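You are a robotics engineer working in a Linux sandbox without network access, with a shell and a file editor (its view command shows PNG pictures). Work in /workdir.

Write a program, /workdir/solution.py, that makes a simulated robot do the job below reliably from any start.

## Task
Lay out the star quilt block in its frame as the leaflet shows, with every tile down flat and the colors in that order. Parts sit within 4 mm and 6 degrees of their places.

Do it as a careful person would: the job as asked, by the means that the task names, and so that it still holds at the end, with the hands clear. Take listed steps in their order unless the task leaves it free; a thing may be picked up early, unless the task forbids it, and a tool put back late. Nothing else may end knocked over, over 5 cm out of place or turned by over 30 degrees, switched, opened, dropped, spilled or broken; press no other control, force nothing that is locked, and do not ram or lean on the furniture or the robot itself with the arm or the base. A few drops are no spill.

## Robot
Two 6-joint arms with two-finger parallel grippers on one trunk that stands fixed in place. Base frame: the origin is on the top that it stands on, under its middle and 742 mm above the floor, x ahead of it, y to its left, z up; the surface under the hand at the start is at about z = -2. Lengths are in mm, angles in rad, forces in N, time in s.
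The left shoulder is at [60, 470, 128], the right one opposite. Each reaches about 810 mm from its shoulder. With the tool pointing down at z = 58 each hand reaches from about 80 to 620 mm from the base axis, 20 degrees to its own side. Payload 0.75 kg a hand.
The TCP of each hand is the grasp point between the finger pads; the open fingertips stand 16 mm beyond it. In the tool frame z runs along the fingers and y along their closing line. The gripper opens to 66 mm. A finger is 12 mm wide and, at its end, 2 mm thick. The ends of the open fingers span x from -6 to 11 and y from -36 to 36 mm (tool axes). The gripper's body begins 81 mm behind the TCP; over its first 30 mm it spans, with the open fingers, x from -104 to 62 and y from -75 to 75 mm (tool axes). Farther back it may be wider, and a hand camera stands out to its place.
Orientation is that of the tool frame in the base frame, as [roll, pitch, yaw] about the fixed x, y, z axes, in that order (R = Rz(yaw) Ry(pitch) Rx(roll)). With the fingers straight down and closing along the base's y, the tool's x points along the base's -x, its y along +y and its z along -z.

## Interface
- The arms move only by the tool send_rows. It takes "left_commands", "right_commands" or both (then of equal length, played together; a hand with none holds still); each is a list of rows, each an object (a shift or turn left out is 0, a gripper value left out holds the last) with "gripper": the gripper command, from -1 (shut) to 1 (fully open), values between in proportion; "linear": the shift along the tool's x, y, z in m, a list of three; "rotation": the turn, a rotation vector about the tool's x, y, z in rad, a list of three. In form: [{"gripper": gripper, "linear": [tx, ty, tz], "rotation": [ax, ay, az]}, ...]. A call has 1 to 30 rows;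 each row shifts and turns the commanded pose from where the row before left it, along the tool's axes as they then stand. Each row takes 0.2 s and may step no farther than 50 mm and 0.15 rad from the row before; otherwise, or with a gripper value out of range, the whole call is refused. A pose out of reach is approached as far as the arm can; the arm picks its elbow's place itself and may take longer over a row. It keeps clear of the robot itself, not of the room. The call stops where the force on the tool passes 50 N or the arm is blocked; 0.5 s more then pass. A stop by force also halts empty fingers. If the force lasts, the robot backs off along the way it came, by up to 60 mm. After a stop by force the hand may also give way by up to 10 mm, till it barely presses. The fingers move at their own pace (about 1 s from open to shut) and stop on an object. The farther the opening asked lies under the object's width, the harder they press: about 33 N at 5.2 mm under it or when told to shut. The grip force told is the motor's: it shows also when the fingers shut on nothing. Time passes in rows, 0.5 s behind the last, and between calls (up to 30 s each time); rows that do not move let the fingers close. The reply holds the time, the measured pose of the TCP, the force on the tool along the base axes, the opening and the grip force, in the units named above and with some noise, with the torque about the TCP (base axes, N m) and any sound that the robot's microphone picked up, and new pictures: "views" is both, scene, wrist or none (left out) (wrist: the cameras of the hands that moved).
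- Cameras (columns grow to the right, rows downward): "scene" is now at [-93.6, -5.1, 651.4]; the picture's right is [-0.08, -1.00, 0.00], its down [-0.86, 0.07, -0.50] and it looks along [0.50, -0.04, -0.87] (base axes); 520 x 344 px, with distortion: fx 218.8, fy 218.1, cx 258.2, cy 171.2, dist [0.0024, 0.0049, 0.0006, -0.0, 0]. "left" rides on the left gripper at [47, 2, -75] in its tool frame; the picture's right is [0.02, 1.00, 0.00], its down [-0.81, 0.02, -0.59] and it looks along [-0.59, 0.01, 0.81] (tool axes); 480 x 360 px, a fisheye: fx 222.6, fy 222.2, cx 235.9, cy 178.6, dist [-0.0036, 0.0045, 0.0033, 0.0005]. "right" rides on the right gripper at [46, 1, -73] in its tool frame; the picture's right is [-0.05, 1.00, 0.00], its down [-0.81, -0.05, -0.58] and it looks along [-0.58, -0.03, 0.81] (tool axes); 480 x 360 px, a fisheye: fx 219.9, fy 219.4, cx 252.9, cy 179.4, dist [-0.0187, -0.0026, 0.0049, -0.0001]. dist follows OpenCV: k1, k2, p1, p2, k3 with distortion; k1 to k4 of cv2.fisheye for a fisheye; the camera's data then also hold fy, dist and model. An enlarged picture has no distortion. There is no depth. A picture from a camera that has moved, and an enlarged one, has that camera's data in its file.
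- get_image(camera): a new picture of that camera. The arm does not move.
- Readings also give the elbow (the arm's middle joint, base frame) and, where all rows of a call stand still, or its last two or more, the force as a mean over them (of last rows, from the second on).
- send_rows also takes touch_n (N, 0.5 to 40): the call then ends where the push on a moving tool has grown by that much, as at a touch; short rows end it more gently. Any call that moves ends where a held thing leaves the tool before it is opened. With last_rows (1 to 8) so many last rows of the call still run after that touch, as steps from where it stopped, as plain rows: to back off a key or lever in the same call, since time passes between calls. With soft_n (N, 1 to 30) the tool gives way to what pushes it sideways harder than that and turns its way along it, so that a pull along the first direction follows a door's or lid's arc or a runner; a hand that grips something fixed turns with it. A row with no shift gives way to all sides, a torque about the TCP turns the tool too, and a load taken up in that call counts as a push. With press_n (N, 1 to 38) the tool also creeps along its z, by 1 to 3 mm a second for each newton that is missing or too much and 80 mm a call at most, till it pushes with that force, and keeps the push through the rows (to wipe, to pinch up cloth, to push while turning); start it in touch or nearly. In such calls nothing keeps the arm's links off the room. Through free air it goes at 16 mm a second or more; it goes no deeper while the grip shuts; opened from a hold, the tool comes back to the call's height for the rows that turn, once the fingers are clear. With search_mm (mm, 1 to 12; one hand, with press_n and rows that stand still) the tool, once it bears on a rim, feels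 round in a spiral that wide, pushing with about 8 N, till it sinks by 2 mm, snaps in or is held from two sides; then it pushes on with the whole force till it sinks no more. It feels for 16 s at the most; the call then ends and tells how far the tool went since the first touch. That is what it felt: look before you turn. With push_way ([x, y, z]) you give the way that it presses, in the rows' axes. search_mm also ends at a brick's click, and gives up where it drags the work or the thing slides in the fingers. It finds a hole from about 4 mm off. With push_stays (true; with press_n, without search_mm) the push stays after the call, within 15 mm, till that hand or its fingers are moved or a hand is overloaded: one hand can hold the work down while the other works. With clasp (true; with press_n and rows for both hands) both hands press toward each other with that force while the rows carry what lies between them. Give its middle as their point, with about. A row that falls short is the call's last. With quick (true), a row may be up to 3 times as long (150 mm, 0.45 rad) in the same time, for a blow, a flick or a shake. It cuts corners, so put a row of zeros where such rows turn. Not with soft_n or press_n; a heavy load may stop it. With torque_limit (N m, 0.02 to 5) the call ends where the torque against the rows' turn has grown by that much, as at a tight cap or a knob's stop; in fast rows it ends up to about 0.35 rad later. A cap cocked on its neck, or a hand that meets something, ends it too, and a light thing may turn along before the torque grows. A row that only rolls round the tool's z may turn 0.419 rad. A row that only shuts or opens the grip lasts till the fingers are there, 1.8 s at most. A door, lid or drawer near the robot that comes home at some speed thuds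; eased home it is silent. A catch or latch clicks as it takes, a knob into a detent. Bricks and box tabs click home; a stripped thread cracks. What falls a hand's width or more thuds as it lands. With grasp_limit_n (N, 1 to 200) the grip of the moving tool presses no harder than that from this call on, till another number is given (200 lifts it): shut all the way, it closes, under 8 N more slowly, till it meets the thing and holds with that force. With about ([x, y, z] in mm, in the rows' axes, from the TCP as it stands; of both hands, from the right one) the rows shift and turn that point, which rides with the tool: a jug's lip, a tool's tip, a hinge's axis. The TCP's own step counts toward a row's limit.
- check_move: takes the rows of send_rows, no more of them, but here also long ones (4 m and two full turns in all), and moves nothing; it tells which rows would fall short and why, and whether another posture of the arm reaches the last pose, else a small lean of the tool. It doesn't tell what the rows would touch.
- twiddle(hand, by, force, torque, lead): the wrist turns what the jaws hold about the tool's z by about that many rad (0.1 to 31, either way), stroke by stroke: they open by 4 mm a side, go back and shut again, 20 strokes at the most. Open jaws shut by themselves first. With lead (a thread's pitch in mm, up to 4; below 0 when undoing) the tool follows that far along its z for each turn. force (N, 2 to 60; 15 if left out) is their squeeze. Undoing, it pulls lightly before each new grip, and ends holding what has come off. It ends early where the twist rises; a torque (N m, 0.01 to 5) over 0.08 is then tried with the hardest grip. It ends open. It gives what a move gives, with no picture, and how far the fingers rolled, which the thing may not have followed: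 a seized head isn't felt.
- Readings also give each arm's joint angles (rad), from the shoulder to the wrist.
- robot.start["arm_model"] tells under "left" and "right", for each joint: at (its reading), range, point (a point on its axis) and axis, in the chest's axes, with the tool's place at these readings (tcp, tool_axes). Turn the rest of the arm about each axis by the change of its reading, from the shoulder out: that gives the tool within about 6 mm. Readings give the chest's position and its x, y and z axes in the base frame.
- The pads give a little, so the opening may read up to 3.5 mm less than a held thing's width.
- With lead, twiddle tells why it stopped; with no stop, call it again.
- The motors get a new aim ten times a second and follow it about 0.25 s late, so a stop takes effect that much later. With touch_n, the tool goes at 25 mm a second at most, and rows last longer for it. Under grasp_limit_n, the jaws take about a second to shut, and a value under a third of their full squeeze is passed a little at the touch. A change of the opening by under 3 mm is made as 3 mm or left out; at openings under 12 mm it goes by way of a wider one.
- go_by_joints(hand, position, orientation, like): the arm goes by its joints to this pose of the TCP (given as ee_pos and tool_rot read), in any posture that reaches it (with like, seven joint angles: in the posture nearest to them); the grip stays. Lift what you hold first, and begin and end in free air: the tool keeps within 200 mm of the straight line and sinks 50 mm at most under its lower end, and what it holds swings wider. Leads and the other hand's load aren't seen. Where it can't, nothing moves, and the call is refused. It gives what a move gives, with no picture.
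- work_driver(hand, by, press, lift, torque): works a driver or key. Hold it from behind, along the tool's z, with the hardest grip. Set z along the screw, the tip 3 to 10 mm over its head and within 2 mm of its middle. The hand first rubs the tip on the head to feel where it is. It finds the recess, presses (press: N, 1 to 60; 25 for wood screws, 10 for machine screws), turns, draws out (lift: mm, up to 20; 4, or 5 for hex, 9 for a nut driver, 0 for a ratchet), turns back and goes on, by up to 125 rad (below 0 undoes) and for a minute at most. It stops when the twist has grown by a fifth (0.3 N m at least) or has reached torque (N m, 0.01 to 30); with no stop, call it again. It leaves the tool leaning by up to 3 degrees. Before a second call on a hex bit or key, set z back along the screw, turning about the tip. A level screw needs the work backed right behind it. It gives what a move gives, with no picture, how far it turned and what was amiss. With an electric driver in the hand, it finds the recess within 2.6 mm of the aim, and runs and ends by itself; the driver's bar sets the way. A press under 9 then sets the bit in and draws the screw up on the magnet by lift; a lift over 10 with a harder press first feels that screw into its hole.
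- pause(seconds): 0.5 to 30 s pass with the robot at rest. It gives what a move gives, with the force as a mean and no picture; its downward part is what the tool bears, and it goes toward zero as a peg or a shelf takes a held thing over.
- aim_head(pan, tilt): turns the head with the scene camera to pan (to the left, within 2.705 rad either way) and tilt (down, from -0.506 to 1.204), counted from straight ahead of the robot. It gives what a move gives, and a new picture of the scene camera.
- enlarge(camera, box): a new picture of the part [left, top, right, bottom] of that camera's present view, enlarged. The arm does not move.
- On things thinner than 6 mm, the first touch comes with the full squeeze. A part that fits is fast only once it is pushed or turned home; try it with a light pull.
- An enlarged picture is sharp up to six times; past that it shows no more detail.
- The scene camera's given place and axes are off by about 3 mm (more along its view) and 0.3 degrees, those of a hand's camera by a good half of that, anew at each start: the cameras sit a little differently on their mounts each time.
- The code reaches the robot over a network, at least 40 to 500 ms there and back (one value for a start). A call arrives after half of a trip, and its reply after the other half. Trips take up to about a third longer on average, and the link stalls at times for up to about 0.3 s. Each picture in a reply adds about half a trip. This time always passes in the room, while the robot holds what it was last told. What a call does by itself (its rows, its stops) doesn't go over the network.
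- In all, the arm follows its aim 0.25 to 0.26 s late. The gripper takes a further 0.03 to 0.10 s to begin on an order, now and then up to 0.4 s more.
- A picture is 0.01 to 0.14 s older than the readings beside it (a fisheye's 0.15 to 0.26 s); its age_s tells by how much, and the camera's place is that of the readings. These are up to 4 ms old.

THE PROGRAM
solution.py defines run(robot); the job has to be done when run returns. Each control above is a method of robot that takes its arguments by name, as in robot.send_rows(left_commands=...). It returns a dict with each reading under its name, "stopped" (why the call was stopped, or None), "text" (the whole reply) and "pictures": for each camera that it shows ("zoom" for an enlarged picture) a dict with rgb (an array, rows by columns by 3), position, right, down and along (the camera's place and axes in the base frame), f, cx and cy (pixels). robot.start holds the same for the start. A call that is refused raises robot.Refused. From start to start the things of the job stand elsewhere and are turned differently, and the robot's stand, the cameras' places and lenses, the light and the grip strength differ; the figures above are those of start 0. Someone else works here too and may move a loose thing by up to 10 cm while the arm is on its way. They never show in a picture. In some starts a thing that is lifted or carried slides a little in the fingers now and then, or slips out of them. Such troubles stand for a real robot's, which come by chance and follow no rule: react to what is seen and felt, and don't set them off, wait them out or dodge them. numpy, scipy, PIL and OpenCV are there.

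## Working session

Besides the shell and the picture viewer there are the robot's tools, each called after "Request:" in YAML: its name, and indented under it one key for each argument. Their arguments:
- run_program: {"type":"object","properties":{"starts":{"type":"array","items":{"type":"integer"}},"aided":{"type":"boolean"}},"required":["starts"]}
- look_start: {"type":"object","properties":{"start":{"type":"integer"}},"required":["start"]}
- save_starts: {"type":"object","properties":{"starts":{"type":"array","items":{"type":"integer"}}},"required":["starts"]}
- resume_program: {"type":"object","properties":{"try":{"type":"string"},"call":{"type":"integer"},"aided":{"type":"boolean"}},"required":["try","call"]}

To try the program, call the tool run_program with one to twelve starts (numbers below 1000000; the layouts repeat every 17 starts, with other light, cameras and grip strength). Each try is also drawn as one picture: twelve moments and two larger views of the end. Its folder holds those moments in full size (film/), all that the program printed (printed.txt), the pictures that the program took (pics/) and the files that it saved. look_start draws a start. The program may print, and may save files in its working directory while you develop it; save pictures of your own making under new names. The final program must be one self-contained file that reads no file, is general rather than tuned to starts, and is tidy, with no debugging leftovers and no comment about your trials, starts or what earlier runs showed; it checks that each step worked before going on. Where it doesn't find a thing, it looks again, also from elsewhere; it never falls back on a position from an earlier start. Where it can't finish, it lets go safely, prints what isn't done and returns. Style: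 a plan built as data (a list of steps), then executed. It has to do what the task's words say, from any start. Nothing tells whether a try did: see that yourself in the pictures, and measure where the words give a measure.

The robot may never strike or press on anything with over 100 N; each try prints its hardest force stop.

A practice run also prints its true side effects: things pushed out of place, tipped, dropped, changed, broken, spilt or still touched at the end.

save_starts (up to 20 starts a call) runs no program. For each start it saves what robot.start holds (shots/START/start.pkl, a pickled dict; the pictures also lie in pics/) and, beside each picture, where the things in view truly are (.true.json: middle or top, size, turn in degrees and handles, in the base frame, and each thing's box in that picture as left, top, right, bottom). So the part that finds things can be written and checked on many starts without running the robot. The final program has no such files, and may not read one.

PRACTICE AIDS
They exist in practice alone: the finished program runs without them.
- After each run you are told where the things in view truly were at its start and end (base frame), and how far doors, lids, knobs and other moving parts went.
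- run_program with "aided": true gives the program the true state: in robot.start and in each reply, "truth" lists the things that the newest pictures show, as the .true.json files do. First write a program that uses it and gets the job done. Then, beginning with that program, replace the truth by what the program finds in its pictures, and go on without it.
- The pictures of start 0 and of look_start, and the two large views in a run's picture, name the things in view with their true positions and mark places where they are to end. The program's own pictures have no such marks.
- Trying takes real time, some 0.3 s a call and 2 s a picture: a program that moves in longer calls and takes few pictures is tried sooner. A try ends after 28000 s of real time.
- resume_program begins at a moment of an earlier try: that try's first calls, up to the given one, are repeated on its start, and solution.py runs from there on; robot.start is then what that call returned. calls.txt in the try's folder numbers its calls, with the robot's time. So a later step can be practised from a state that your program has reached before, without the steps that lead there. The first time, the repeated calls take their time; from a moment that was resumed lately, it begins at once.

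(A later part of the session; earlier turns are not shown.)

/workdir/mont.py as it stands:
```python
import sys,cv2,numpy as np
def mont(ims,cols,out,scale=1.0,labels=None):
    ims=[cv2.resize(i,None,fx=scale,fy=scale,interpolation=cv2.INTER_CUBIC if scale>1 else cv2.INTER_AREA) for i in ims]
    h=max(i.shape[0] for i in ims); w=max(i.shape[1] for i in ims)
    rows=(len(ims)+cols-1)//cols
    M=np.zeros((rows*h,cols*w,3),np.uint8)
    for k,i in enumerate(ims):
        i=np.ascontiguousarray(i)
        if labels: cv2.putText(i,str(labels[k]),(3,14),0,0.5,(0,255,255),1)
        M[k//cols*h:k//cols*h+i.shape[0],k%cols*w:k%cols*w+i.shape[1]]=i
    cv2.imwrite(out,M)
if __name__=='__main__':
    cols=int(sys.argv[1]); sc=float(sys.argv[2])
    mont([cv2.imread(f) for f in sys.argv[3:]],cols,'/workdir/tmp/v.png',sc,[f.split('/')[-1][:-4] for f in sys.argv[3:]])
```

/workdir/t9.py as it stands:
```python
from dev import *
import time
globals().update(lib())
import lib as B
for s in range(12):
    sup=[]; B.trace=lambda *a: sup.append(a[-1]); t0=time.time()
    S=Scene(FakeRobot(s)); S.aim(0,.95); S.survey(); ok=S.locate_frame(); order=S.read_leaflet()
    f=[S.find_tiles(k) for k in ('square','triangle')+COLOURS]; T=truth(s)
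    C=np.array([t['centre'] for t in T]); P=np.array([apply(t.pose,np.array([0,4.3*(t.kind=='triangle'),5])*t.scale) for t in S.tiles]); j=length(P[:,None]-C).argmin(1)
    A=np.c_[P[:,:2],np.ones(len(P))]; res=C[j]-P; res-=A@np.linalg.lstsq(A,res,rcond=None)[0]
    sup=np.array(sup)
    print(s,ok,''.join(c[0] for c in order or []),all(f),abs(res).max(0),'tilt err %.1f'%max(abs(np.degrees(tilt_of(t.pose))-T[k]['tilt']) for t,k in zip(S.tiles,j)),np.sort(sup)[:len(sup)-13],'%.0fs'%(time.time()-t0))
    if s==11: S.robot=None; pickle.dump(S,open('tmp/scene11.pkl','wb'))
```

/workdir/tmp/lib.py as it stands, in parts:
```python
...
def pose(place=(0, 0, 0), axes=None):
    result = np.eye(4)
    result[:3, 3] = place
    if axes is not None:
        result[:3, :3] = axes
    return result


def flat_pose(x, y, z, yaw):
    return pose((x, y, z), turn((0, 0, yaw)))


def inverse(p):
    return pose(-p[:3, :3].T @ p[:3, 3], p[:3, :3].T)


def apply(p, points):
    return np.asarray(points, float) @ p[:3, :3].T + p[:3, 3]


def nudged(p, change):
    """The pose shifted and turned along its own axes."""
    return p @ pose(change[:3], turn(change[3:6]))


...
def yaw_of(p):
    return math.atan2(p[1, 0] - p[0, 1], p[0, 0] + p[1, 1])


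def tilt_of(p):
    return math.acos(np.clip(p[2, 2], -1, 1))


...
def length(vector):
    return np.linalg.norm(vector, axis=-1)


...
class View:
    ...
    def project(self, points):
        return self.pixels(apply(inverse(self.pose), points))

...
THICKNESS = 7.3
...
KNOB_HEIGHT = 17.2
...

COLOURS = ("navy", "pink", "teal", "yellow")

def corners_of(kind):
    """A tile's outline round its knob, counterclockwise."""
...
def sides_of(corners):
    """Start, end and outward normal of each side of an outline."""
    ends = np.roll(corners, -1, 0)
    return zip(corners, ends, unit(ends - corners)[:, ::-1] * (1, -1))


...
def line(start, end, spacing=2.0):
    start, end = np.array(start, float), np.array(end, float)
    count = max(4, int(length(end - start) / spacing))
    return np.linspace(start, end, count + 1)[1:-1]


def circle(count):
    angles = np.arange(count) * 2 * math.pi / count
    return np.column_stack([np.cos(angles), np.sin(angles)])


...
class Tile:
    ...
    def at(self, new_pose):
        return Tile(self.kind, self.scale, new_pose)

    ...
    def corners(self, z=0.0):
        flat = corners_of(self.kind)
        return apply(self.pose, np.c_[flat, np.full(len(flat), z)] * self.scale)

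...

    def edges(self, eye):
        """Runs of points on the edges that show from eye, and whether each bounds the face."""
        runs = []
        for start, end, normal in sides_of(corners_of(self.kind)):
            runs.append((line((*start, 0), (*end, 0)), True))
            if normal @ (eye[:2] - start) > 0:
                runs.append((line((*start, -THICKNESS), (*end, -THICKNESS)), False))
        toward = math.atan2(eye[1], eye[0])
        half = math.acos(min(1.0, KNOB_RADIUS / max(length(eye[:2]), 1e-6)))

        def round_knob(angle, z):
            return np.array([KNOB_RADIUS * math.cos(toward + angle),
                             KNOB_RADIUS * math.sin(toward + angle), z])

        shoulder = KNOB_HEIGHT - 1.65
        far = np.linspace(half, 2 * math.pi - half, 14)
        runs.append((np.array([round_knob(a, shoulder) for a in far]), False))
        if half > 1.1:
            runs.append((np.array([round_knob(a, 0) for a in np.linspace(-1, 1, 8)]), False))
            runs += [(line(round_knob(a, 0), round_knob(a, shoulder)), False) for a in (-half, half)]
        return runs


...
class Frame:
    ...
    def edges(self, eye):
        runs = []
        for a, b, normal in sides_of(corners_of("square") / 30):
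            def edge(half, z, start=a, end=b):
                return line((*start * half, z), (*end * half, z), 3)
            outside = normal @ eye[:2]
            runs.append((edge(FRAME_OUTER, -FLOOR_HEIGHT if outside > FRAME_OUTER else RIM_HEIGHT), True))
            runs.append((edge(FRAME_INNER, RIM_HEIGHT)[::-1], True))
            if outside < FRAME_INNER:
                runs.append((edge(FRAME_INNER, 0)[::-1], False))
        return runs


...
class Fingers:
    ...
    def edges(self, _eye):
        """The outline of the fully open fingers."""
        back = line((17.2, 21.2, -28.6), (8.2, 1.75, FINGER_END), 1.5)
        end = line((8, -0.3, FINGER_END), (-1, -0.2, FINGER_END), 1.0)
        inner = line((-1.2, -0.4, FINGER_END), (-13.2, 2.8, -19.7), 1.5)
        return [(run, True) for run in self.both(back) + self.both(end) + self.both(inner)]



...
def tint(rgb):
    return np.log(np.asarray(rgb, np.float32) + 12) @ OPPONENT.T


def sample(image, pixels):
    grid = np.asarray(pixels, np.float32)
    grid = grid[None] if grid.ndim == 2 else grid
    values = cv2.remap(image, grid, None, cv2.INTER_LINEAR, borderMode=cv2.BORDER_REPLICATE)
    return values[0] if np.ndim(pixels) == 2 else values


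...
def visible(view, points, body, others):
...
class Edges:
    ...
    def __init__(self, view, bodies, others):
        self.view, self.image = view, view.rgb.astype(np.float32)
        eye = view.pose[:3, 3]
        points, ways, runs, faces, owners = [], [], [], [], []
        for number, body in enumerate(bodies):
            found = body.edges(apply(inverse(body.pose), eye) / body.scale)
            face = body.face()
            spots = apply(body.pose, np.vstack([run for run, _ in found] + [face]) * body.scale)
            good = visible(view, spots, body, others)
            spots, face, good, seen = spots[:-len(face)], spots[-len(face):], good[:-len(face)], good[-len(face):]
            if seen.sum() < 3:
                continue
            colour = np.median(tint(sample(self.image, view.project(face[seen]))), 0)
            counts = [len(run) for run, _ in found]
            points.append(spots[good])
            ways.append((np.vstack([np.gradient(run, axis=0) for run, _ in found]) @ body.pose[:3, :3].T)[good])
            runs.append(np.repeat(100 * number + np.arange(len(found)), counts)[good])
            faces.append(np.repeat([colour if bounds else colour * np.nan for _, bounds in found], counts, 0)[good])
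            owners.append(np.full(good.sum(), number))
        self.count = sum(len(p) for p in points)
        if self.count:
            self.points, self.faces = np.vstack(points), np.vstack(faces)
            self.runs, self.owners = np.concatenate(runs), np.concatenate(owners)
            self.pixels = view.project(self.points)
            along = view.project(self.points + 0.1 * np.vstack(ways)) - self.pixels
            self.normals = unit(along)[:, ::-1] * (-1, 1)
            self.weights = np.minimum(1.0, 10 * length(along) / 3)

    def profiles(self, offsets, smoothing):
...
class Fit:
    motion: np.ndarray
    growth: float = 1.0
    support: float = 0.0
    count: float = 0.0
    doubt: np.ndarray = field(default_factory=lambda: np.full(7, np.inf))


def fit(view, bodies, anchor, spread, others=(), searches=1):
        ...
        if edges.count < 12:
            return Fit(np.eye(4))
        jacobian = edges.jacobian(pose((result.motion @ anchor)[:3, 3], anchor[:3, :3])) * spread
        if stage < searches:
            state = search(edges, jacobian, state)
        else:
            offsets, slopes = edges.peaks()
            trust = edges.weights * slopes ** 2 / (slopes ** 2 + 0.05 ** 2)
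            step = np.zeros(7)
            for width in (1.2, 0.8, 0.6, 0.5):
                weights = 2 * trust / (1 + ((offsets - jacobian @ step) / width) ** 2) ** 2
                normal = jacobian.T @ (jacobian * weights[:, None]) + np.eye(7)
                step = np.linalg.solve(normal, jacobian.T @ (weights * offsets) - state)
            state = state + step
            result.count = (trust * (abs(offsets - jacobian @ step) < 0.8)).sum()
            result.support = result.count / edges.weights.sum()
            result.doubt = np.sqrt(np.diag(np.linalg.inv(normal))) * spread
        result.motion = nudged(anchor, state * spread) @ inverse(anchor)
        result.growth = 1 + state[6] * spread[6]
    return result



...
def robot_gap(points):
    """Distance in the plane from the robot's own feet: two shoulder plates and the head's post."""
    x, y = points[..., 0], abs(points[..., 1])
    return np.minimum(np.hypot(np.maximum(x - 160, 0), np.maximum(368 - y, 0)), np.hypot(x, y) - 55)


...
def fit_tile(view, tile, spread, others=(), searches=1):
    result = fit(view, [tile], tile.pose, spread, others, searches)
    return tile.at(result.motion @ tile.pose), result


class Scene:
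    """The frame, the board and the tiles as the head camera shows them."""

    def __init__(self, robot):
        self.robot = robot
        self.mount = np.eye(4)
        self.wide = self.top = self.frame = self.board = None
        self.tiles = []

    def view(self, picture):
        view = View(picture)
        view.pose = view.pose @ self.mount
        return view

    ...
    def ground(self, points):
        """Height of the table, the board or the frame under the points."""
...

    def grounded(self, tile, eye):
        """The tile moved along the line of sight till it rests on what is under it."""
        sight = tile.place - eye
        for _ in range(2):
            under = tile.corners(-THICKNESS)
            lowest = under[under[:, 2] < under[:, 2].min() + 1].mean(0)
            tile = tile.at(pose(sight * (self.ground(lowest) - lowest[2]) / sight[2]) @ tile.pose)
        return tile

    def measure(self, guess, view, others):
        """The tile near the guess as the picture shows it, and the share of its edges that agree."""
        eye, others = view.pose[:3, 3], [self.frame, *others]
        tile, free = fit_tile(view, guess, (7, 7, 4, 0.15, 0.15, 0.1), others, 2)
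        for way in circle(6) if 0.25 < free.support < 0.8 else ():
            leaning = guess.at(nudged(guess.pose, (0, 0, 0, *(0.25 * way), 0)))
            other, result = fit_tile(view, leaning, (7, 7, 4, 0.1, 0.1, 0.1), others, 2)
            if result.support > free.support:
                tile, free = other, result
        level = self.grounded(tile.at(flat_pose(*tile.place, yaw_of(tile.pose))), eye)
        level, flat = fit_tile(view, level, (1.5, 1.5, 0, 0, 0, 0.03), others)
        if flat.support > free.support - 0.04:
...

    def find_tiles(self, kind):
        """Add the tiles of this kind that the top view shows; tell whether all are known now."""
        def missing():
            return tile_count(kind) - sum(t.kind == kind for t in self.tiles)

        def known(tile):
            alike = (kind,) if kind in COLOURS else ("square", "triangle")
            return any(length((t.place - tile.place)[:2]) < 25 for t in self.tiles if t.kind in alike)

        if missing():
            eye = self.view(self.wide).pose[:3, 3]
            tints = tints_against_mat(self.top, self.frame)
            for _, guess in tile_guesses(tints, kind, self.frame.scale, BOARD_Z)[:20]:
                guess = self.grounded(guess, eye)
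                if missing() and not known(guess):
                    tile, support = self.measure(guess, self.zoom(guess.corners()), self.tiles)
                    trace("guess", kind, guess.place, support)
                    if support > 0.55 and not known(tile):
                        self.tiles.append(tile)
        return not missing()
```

View /workdir/tmp/v.png

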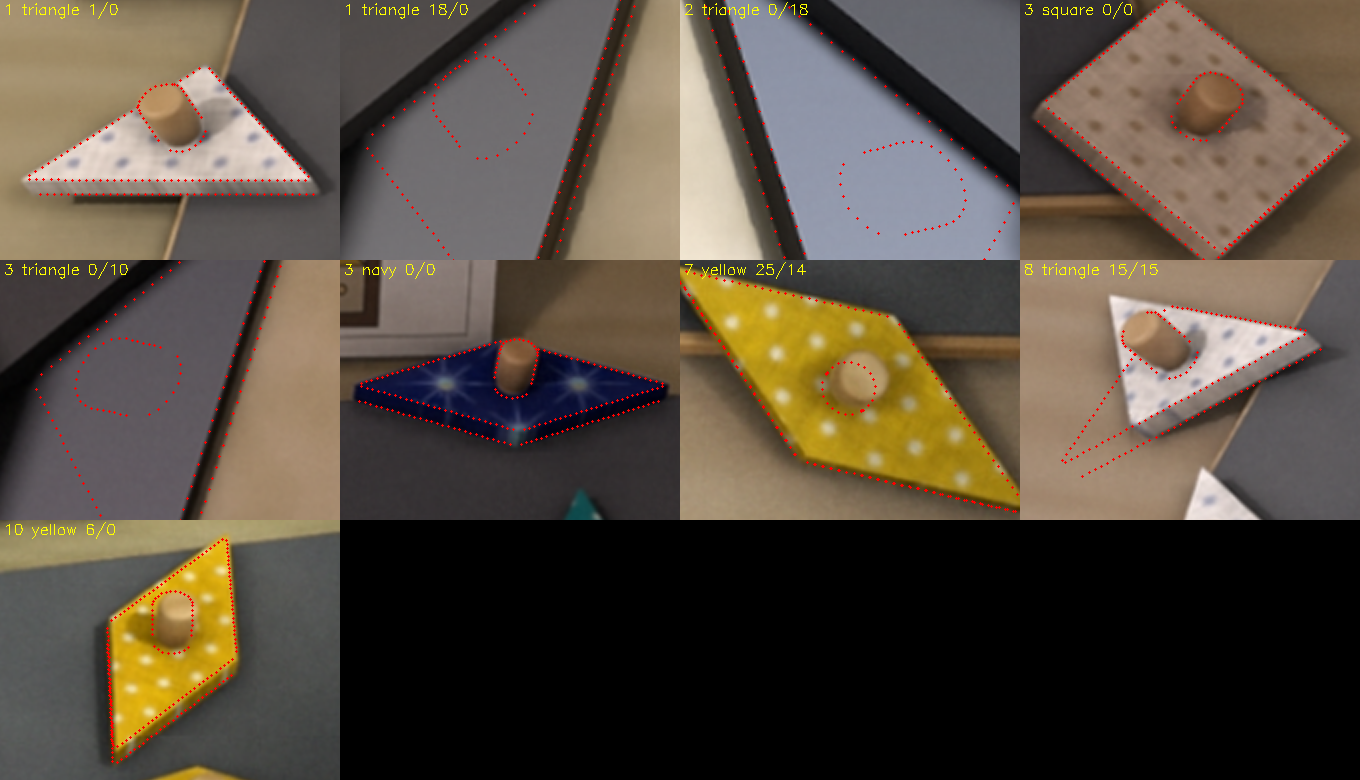

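```bash
cd /workdir; cat > ed.py <<'EOF'
def sub(f,a,b,n=1):
    import glob
    f=glob.glob(f'/workdir/src/{f}*')[0]; s=open(f).read()
    assert s.count(a)>=1,('missing',f,a)
    assert n==0 or s.count(a)==n,('count',s.count(a),a)
    open(f,'w').write(s.replace(a,b))
def between(f,a,b,new):
    import glob
    f=glob.glob(f'/workdir/src/{f}*')[0]; s=open(f).read()
    i=s.index(a); j=s.index(b,i+1) if b else len(s)
    open(f,'w').write(s[:i]+new+s[j:])
EOF
python3 - <<'EOF'
from ed import *
between('b','''    def edges(self, eye):
        """Runs of''','''        toward =''','''    def knob(self):
        return line((0, 0, 0.4 * KNOB_HEIGHT), (0, 0, KNOB_HEIGHT), 1)

    def edges(self, eye):
        """Runs of points on the edges that show from eye, each with the part that it bounds."""
        runs = []
        for start, end, normal in sides_of(corners_of(self.kind)):
            runs.append((line((*start, 0), (*end, 0)), FACE))
            if normal @ (eye[:2] - start) > 0:
                runs.append((line((*start, -THICKNESS), (*end, -THICKNESS)), FOOT))
''')
between('b','        far = np.linspace','        return runs','''        far = np.linspace(half, 2 * math.pi - half, int(24 - 7 * half))
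        runs.append((np.array([round_knob(a, shoulder) for a in far]), KNOB))
        if half > 1.1:
            runs.append((np.array([round_knob(a, 0) for a in np.linspace(-1, 1, 8)]), KNOB))
            runs.append((line(round_knob(half, 0), round_knob(half, shoulder)), KNOB))
            runs.append((line(round_knob(-half, shoulder), round_knob(-half, 0)), KNOB))
''')
sub('b','RIM_HEIGHT), True))','RIM_HEIGHT), FACE))'); sub('b','[::-1], True))','[::-1], FACE))'); sub('b','[::-1], False))','[::-1], FOOT))'); sub('b','(run, True)','(run, FACE)')
sub('b','COLOURS = (','FACE, FOOT, KNOB = range(3)\nCOLOURS = (')
between('c','        points, ways, runs, faces, owners','            self.pixels =','''        points, ways, runs, parts, colours = [], [], [], [], []
        for number, body in enumerate(bodies):
            found = body.edges(apply(inverse(body.pose), eye) / body.scale)
            counts = [len(run) for run, _ in found]
            spots = apply(body.pose, np.vstack([run for run, _ in found] + [body.face()]) * body.scale)
            good, seen = np.split(visible(view, spots, body, others), [sum(counts)])
            spots, face = np.split(spots, [sum(counts)])
            if seen.sum() < 3:
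                continue
            points.append(spots[good])
            ways.append((np.vstack([np.gradient(run, axis=0) for run, _ in found]) @ body.pose[:3, :3].T)[good])
            runs.append(np.repeat(100 * number + np.arange(len(found)), counts)[good])
            parts.append(np.repeat([part for _, part in found], counts)[good])
            palette = np.full((3, 3), np.nan)
            palette[FACE] = self.colour_at(face[seen])
            if KNOB in parts[-1]:
                palette[KNOB] = self.colour_at(apply(body.pose, body.knob() * body.scale))
            colours.append(palette[parts[-1]])
        self.count = sum(len(p) for p in points)
        if self.count:
            self.points, self.colours = np.vstack(points), np.vstack(colours)
            self.runs, self.parts = np.concatenate(runs), np.concatenate(parts)
''')
sub('c','10 * length(along) / 3)\n','''10 * length(along) / 3) * np.where(self.parts == KNOB, 1.5, 1)

    def colour_at(self, points):
        return np.median(tint(sample(self.image, self.view.project(points))), 0)

    def quality(self, agreement):
        """The mean of how well all edges, the worst side of the face, and the knob agree."""
        def share(chosen):
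            return (agreement * self.weights)[chosen].sum() / (self.weights[chosen].sum() + 1e-9)

        overall = share(slice(None))
        sides = [self.runs == run for run in np.unique(self.runs[self.parts == FACE])]
        worst = min([share(side) for side in sides if side.sum() > 7], default=overall)
        return (overall + worst + (share(self.parts == KNOB) if KNOB in self.parts else overall)) / 3
''')
sub('c','self.faces','self.colours')
sub('c','    count: float = 0.0\n','    quality: float = 0.0\n    count: float = 0.0\n')
between('c','            trust =','            step = np.zeros','''            clear = slopes ** 2 / (slopes ** 2 + 0.04 ** 2)
            trust = edges.weights * clear
''')
between('c','            result.count =','            result.doubt','''            agreement = clear / (1 + ((offsets - jacobian @ step) / 0.9) ** 4)
            result.count = agreement @ edges.weights
            result.support = result.count / edges.weights.sum()
            result.quality = edges.quality(agreement)
''')
between('d','    def grounded','    def find_tiles','''    def grounded(self, tile, eye):
        """The tile moved along the line of sight till it rests on what is under it."""
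        sight = tile.place - eye
        for _ in range(2):
            under = tile.corners(-THICKNESS)
            lowest = under.mean(0) if tilt_of(tile.pose) < 0.06 else under[under[:, 2].argmin()]
            tile = tile.at(pose(sight * (self.ground(lowest) - lowest[2]) / sight[2]) @ tile.pose)
        return tile

    def measure(self, guess, view, others):
        """The tile near the guess as the picture shows it, and the quality of the match."""
        eye, others = view.pose[:3, 3], [self.frame, *others]
        tile, free = match_tile(view, guess, (7, 7, 4, 0.12, 0.12, 0.1), others)
        level = self.grounded(tile.at(flat_pose(*tile.place, yaw_of(tile.pose))), eye)
        level, flat = fit_tile(view, level, (1.5, 1.5, 0, 0, 0, 0.03), others)
        if flat.quality > free.quality - 0.08:
            return level, flat.quality
        return self.grounded(tile, eye), free.quality

''')
sub('d','''class Scene:''','''def match_tile(view, guess, spread, others):
    """Like fit_tile, but from several leans and turns of the guess while the match is poor."""
    def starts():
        yield guess
        for spin in (2.36, -2.36) if guess.kind == "triangle" else ():
            yield guess.at(nudged(guess.pose, (0, 0, 0, 0, 0, spin)))
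        for way in circle(6):
            yield guess.at(nudged(flat_pose(*best[0].place, yaw_of(best[0].pose)), (0, 0, 0, *(0.22 * way), 0)))

    best = None
    for start in starts():
        found = fit_tile(view, start, spread, others, 2)
        if best is None or found[1].quality > best[1].quality:
            best = found
        if best[1].quality > 0.85:
            break
    return best


class Scene:''')
sub('d','if missing() and not known(guess):','if missing() and not known(guess) and robot_gap(guess.place) > -10:')
sub('d','tile, support = self.measure','tile, quality = self.measure'); sub('d','guess.place, support','guess.place, quality'); sub('d','if support > 0.55','if quality > 0.55')
EOF
python3 t9.py
```

```text
0 True npty False [0.35 0.52 0.31] tilt err 1.4 [0.4  0.47 0.75 0.75] 12s
1 True npty True [5.43 4.27 7.97] tilt err 0.6 [0.21 0.63 0.69 0.81] 12s
2 True npty False [0.61 0.69 0.31] tilt err 1.7 [0.2  0.54 0.66 0.7 ] 13s
3 True npty True [7.21 3.92 7.27] tilt err 2.0 [0.25 0.69 0.7  0.72] 13s
4 True npty True [0.78 0.95 1.41] tilt err 0.9 [0.7  0.77 0.77] 10s
5 True npty True [0.76 0.65 0.44] tilt err 0.1 [0.18 0.62 0.65 0.73] 13s
6 True npty True [0.64 0.52 0.46] tilt err 0.9 [0.56 0.72 0.81] 11s
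7 True npty True [0.58 0.6  0.4 ] tilt err 0.9 [0.57 0.59 0.73] 12s
8 True npty True [0.55 0.46 0.54] tilt err 1.4 [0.66 0.79 0.82] 10s
9 True npty True [1.44 1.   1.06] tilt err 1.4 [0.13 0.13 0.24 0.48 0.67 0.73 0.76] 13s
10 True npty False [0.47 0.63 0.33] tilt err 0.0 [0.14 0.14 0.26 0.28 0.28 0.29 0.29 0.3  0.31 0.32 0.34 0.35 0.38 0.53 0.53 0.67] 19s
11 True npty True [0.44 0.4  0.33] tilt err 0.4 [0.77 0.78 0.79] 11s
```

```bash
cd /workdir && ls -la . src runs tmp | head -100 && cat dev.py ed.py
```

```text
.:
total 92
drwxr-xr-x  8 agent agent 4096 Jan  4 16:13 .
drwxr-xr-x 22 root  root  4096 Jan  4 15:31 ..
-rw-r--r--  1 agent agent 3791 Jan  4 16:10 dev.py
-rw-r--r--  1 agent agent  420 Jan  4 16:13 ed.py
-rw-r--r--  1 agent agent  771 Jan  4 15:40 mont.py
drwxr-xr-x  2 agent agent 4096 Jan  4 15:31 pics
drwxr-xr-x 17 agent agent 4096 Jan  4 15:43 runs
drwxr-xr-x 22 agent agent 4096 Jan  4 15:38 shots
-rw-r--r--  1 agent agent 2380 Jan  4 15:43 solution.py
drwxr-xr-x  2 agent agent 4096 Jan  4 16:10 src
drwxr-xr-x  3 agent agent 4096 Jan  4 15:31 start0
-rw-r--r--  1 agent agent  566 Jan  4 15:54 t1.py
-rw-r--r--  1 agent agent  809 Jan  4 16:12 t10.py
-rw-r--r--  1 agent agent 1253 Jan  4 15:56 t2.py
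-rw-r--r--  1 agent agent  581 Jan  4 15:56 t3.py
-rw-r--r--  1 agent agent 1189 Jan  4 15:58 t4.py
-rw-r--r--  1 agent agent 3159 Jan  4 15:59 t5.py
-rw-r--r--  1 agent agent  912 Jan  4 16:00 t6.py
-rw-r--r--  1 agent agent 1116 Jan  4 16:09 t7.py
-rw-r--r--  1 agent agent 1836 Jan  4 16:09 t8.py
-rw-r--r--  1 agent agent  903 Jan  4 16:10 t9.py
drwxr-xr-x  2 agent agent 4096 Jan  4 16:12 tmp

runs:
total 68
drwxr-xr-x 17 agent agent 4096 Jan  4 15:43 .
drwxr-xr-x  8 agent agent 4096 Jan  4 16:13 ..
drwxr-xr-x  3 agent agent 4096 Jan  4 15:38 002_start1
drwxr-xr-x  4 agent agent 4096 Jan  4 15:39 003_start0
drwxr-xr-x  4 agent agent 4096 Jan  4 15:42 004_start0
drwxr-xr-x  4 agent agent 4096 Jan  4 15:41 004_start1
drwxr-xr-x  4 agent agent 4096 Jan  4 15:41 004_start10
drwxr-xr-x  4 agent agent 4096 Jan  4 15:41 004_start11
drwxr-xr-x  4 agent agent 4096 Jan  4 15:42 004_start2
drwxr-xr-x  4 agent agent 4096 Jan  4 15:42 004_start3
drwxr-xr-x  4 agent agent 4096 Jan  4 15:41 004_start4
drwxr-xr-x  4 agent agent 4096 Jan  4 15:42 004_start5
drwxr-xr-x  4 agent agent 4096 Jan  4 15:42 004_start6
drwxr-xr-x  4 agent agent 4096 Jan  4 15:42 004_start7
drwxr-xr-x  4 agent agent 4096 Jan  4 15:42 004_start8
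drwxr-xr-x  4 agent agent 4096 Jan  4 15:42 004_start9
drwxr-xr-x  4 agent agent 4096 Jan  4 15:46 005_start11

src:
total 48
drwxr-xr-x 2 agent agent  4096 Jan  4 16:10 .
drwxr-xr-x 8 agent agent  4096 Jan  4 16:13 ..
-rw-r--r-- 1 agent agent  3937 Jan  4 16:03 a_geom.py
-rw-r--r-- 1 agent agent  6307 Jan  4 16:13 b_shapes.py
-rw-r--r-- 1 agent agent  9843 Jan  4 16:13 c_fit.py
-rw-r--r-- 1 agent agent 13783 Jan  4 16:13 d_scene.py

tmp:
total 60564
drwxr-xr-x 2 agent agent    4096 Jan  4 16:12 .
drwxr-xr-x 8 agent agent    4096 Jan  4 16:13 ..
-rw-r--r-- 1 agent agent   33873 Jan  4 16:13 lib.py
-rw-r--r-- 1 agent agent 2444233 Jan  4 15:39 m0.png
-rw-r--r-- 1 agent agent 2458958 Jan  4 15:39 m1.png
-rw-r--r-- 1 agent agent 2412828 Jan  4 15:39 m2.png
-rw-r--r-- 1 agent agent 5036474 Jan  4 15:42 mos0.png
-rw-r--r-- 1 agent agent 3889689 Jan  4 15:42 mos1.png
-rw-r--r-- 1 agent agent 4628847 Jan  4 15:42 mos10.png
-rw-r--r-- 1 agent agent 2995049 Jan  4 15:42 mos11.png
-rw-r--r-- 1 agent agent 2727047 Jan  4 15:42 mos2.png
-rw-r--r-- 1 agent agent 4322634 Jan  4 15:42 mos3.png
-rw-r--r-- 1 agent agent 4746358 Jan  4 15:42 mos4.png
-rw-r--r-- 1 agent agent 5106660 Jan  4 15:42 mos5.png
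-rw-r--r-- 1 agent agent 4490793 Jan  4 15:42 mos6.png
-rw-r--r-- 1 agent agent 4774955 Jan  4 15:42 mos7.png
-rw-r--r-- 1 agent agent 4231114 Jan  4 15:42 mos8.png
-rw-r--r-- 1 agent agent 3258123 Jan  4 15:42 mos9.png
-rw-r--r-- 1 agent agent   41797 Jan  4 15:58 res.pkl
-rw-r--r-- 1 agent agent 3550463 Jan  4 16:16 scene11.pkl
-rw-r--r-- 1 agent agent  819700 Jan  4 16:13 v.png
import json,glob,cv2,numpy as np,pickle,os
from mont import mont
np.set_printoptions(precision=2,suppress=True,linewidth=170)
def load(f):
    if f.endswith('.png') or f.endswith('.json'): f=f.rsplit('.',1)[0]
    d=json.load(open(f+'.json'))
    for k in ('position','right','down','along','dist'):
        if k in d: d[k]=np.array(d[k],float)
    d['rgb']=np.ascontiguousarray(cv2.imread(f+'.png')[:,:,::-1]); d['file']=f
    return d
def truth(s): return json.load(open(f'/workdir/shots/{s}/pics/000_scene.true.json'))['things']
def show(ims,cols=2,scale=1,labels=None,out='/workdir/tmp/v.png'):
    mont([(i[:,:,::-1] if i.ndim==3 else np.dstack([i]*3)).astype(np.uint8) for i in ims],cols,out,scale,labels)
def stitch(ps,f=1300):
    bx=[(-p['cx']/p['f'],-p['cy']/p['f'],(p['rgb'].shape[1]-p['cx'])/p['f'],(p['rgb'].shape[0]-p['cy'])/p['f']) for p in ps]
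    bx=np.array(bx)*f; x0,y0=bx[:,:2].min(0); x1,y1=bx[:,2:].max(0)
    M=np.zeros((int(y1-y0),int(x1-x0),3),np.uint8)
    for p in ps:
        k=f/p['f']; A=np.array([[k,0,-k*p['cx']-x0],[0,k,-k*p['cy']-y0]])
        cv2.warpAffine(p['rgb'],A,M.shape[1::-1],M,borderMode=cv2.BORDER_TRANSPARENT)
    return dict(ps[0],rgb=M,f=f,cx=-x0,cy=-y0)
def loadlog(run):
    L=pickle.load(open(run+'/log.pkl','rb')); k=0
    for e in L:
        if e['pics']:
            k+=1; e['files']={c:f'{run}/pics/{k:03d}_{c}' for c in e['pics']}
    return L
def loadlog(run):
    L=pickle.load(open(run+'/log.pkl','rb'))
    ks=sorted({int(os.path.basename(f).split('_')[0]) for f in glob.glob(run+'/pics/*.png')})
    E=[e for e in L if e['pics']]
    for e,k in zip(E,ks[1:]): e['files']={c:f'{run}/pics/{k:03d}_{c}' for c in e['pics']}
    return L
def pic(e,c=None): return load(e['files'][c] if c else list(e['files'].values())[0])
def src(upto='z'):
    return '\n'.join(open(f).read() for f in sorted(glob.glob('/workdir/src/?_*.py')) if os.path.basename(f)[0]<=upto)
def lib(upto='y'):
    import importlib,sys
    open('/workdir/tmp/lib.py','w').write(src(upto)); sys.path.insert(0,'/workdir/tmp')
    return {k:v for k,v in vars(importlib.import_module('lib')).items() if not k.startswith('__')}
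def draw(view,bodies,others=(),k=2,crop=None,col=(255,0,0),im=None):
    import lib
    if im is None: im=cv2.resize(view.rgb,None,fx=k,fy=k,interpolation=cv2.INTER_CUBIC)
    e=lib.Edges(view,bodies,list(bodies)+list(others))
    if e.count:
        for p in (e.pixels+.5)*k: cv2.circle(im,(int(p[0]),int(p[1])),0 if k<2 else 1,col,-1)
        if crop:
            u,v=((e.pixels.min(0)+e.pixels.max(0))/2*k).astype(int); im=im[max(0,v-crop[1]):v+crop[1],max(0,u-crop[0]):u+crop[0]]
    return im
def cropview(m,P,w=260,h=173):
    import lib
    u,v=lib.View(m).project(P).astype(int); u=max(u-w,0); v=max(v-h,0)
    return lib.View(dict(m,rgb=m['rgb'][v:v+2*h,u:u+2*w],cx=m['cx']-u,cy=m['cy']-v))
def mosaic(s):
    return stitch([load(f) for f in sorted(glob.glob(f'/workdir/runs/004_start{s}/pics/*zoom.png'))])
def tool(e,h):
    import lib
    return lib.pose(e[h+'_ee_pos'],lib.Rotation.from_euler('xyz',e[h+'_tool_rot']).as_matrix())
class FakeRobot:
    def __init__(s,n):
        s.m=mosaic(n); s.w=load(sorted(glob.glob(f'/workdir/runs/004_start{n}/pics/*scene.png'))[-1])
    def pause(s,seconds): pass
    def aim_head(s,pan,tilt): return {'pictures':{'scene':s.w}}
    def enlarge(s,camera,box):
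        w,m=s.w,s.m; b=(np.array(box,float).reshape(2,2)-[w['cx'],w['cy']])/w['f']; c=b.mean(0); f=min(520/(b[1,0]-b[0,0]),347/(b[1,1]-b[0,1]))
        cx,cy=260-c[0]*f,173.5-c[1]*f; k=f/m['f']; im=m['rgb'] if k>.8 else cv2.GaussianBlur(m['rgb'],(0,0),.5/k)
        im=cv2.warpAffine(im,np.array([[k,0,cx-.5-k*(m['cx']-.5)],[0,k,cy-.5-k*(m['cy']-.5)]]),(520,347))
        return {'pictures':{'zoom':dict(m,rgb=im,f=f,cx=cx,cy=cy)}}
def sub(f,a,b,n=1):
    import glob
    f=glob.glob(f'/workdir/src/{f}*')[0]; s=open(f).read()
    assert s.count(a)>=1,('missing',f,a)
    assert n==0 or s.count(a)==n,('count',s.count(a),a)
    open(f,'w').write(s.replace(a,b))
def between(f,a,b,new):
    import glob
    f=glob.glob(f'/workdir/src/{f}*')[0]; s=open(f).read()
    i=s.index(a); j=s.index(b,i+1) if b else len(s)
    open(f,'w').write(s[:i]+new+s[j:])
```

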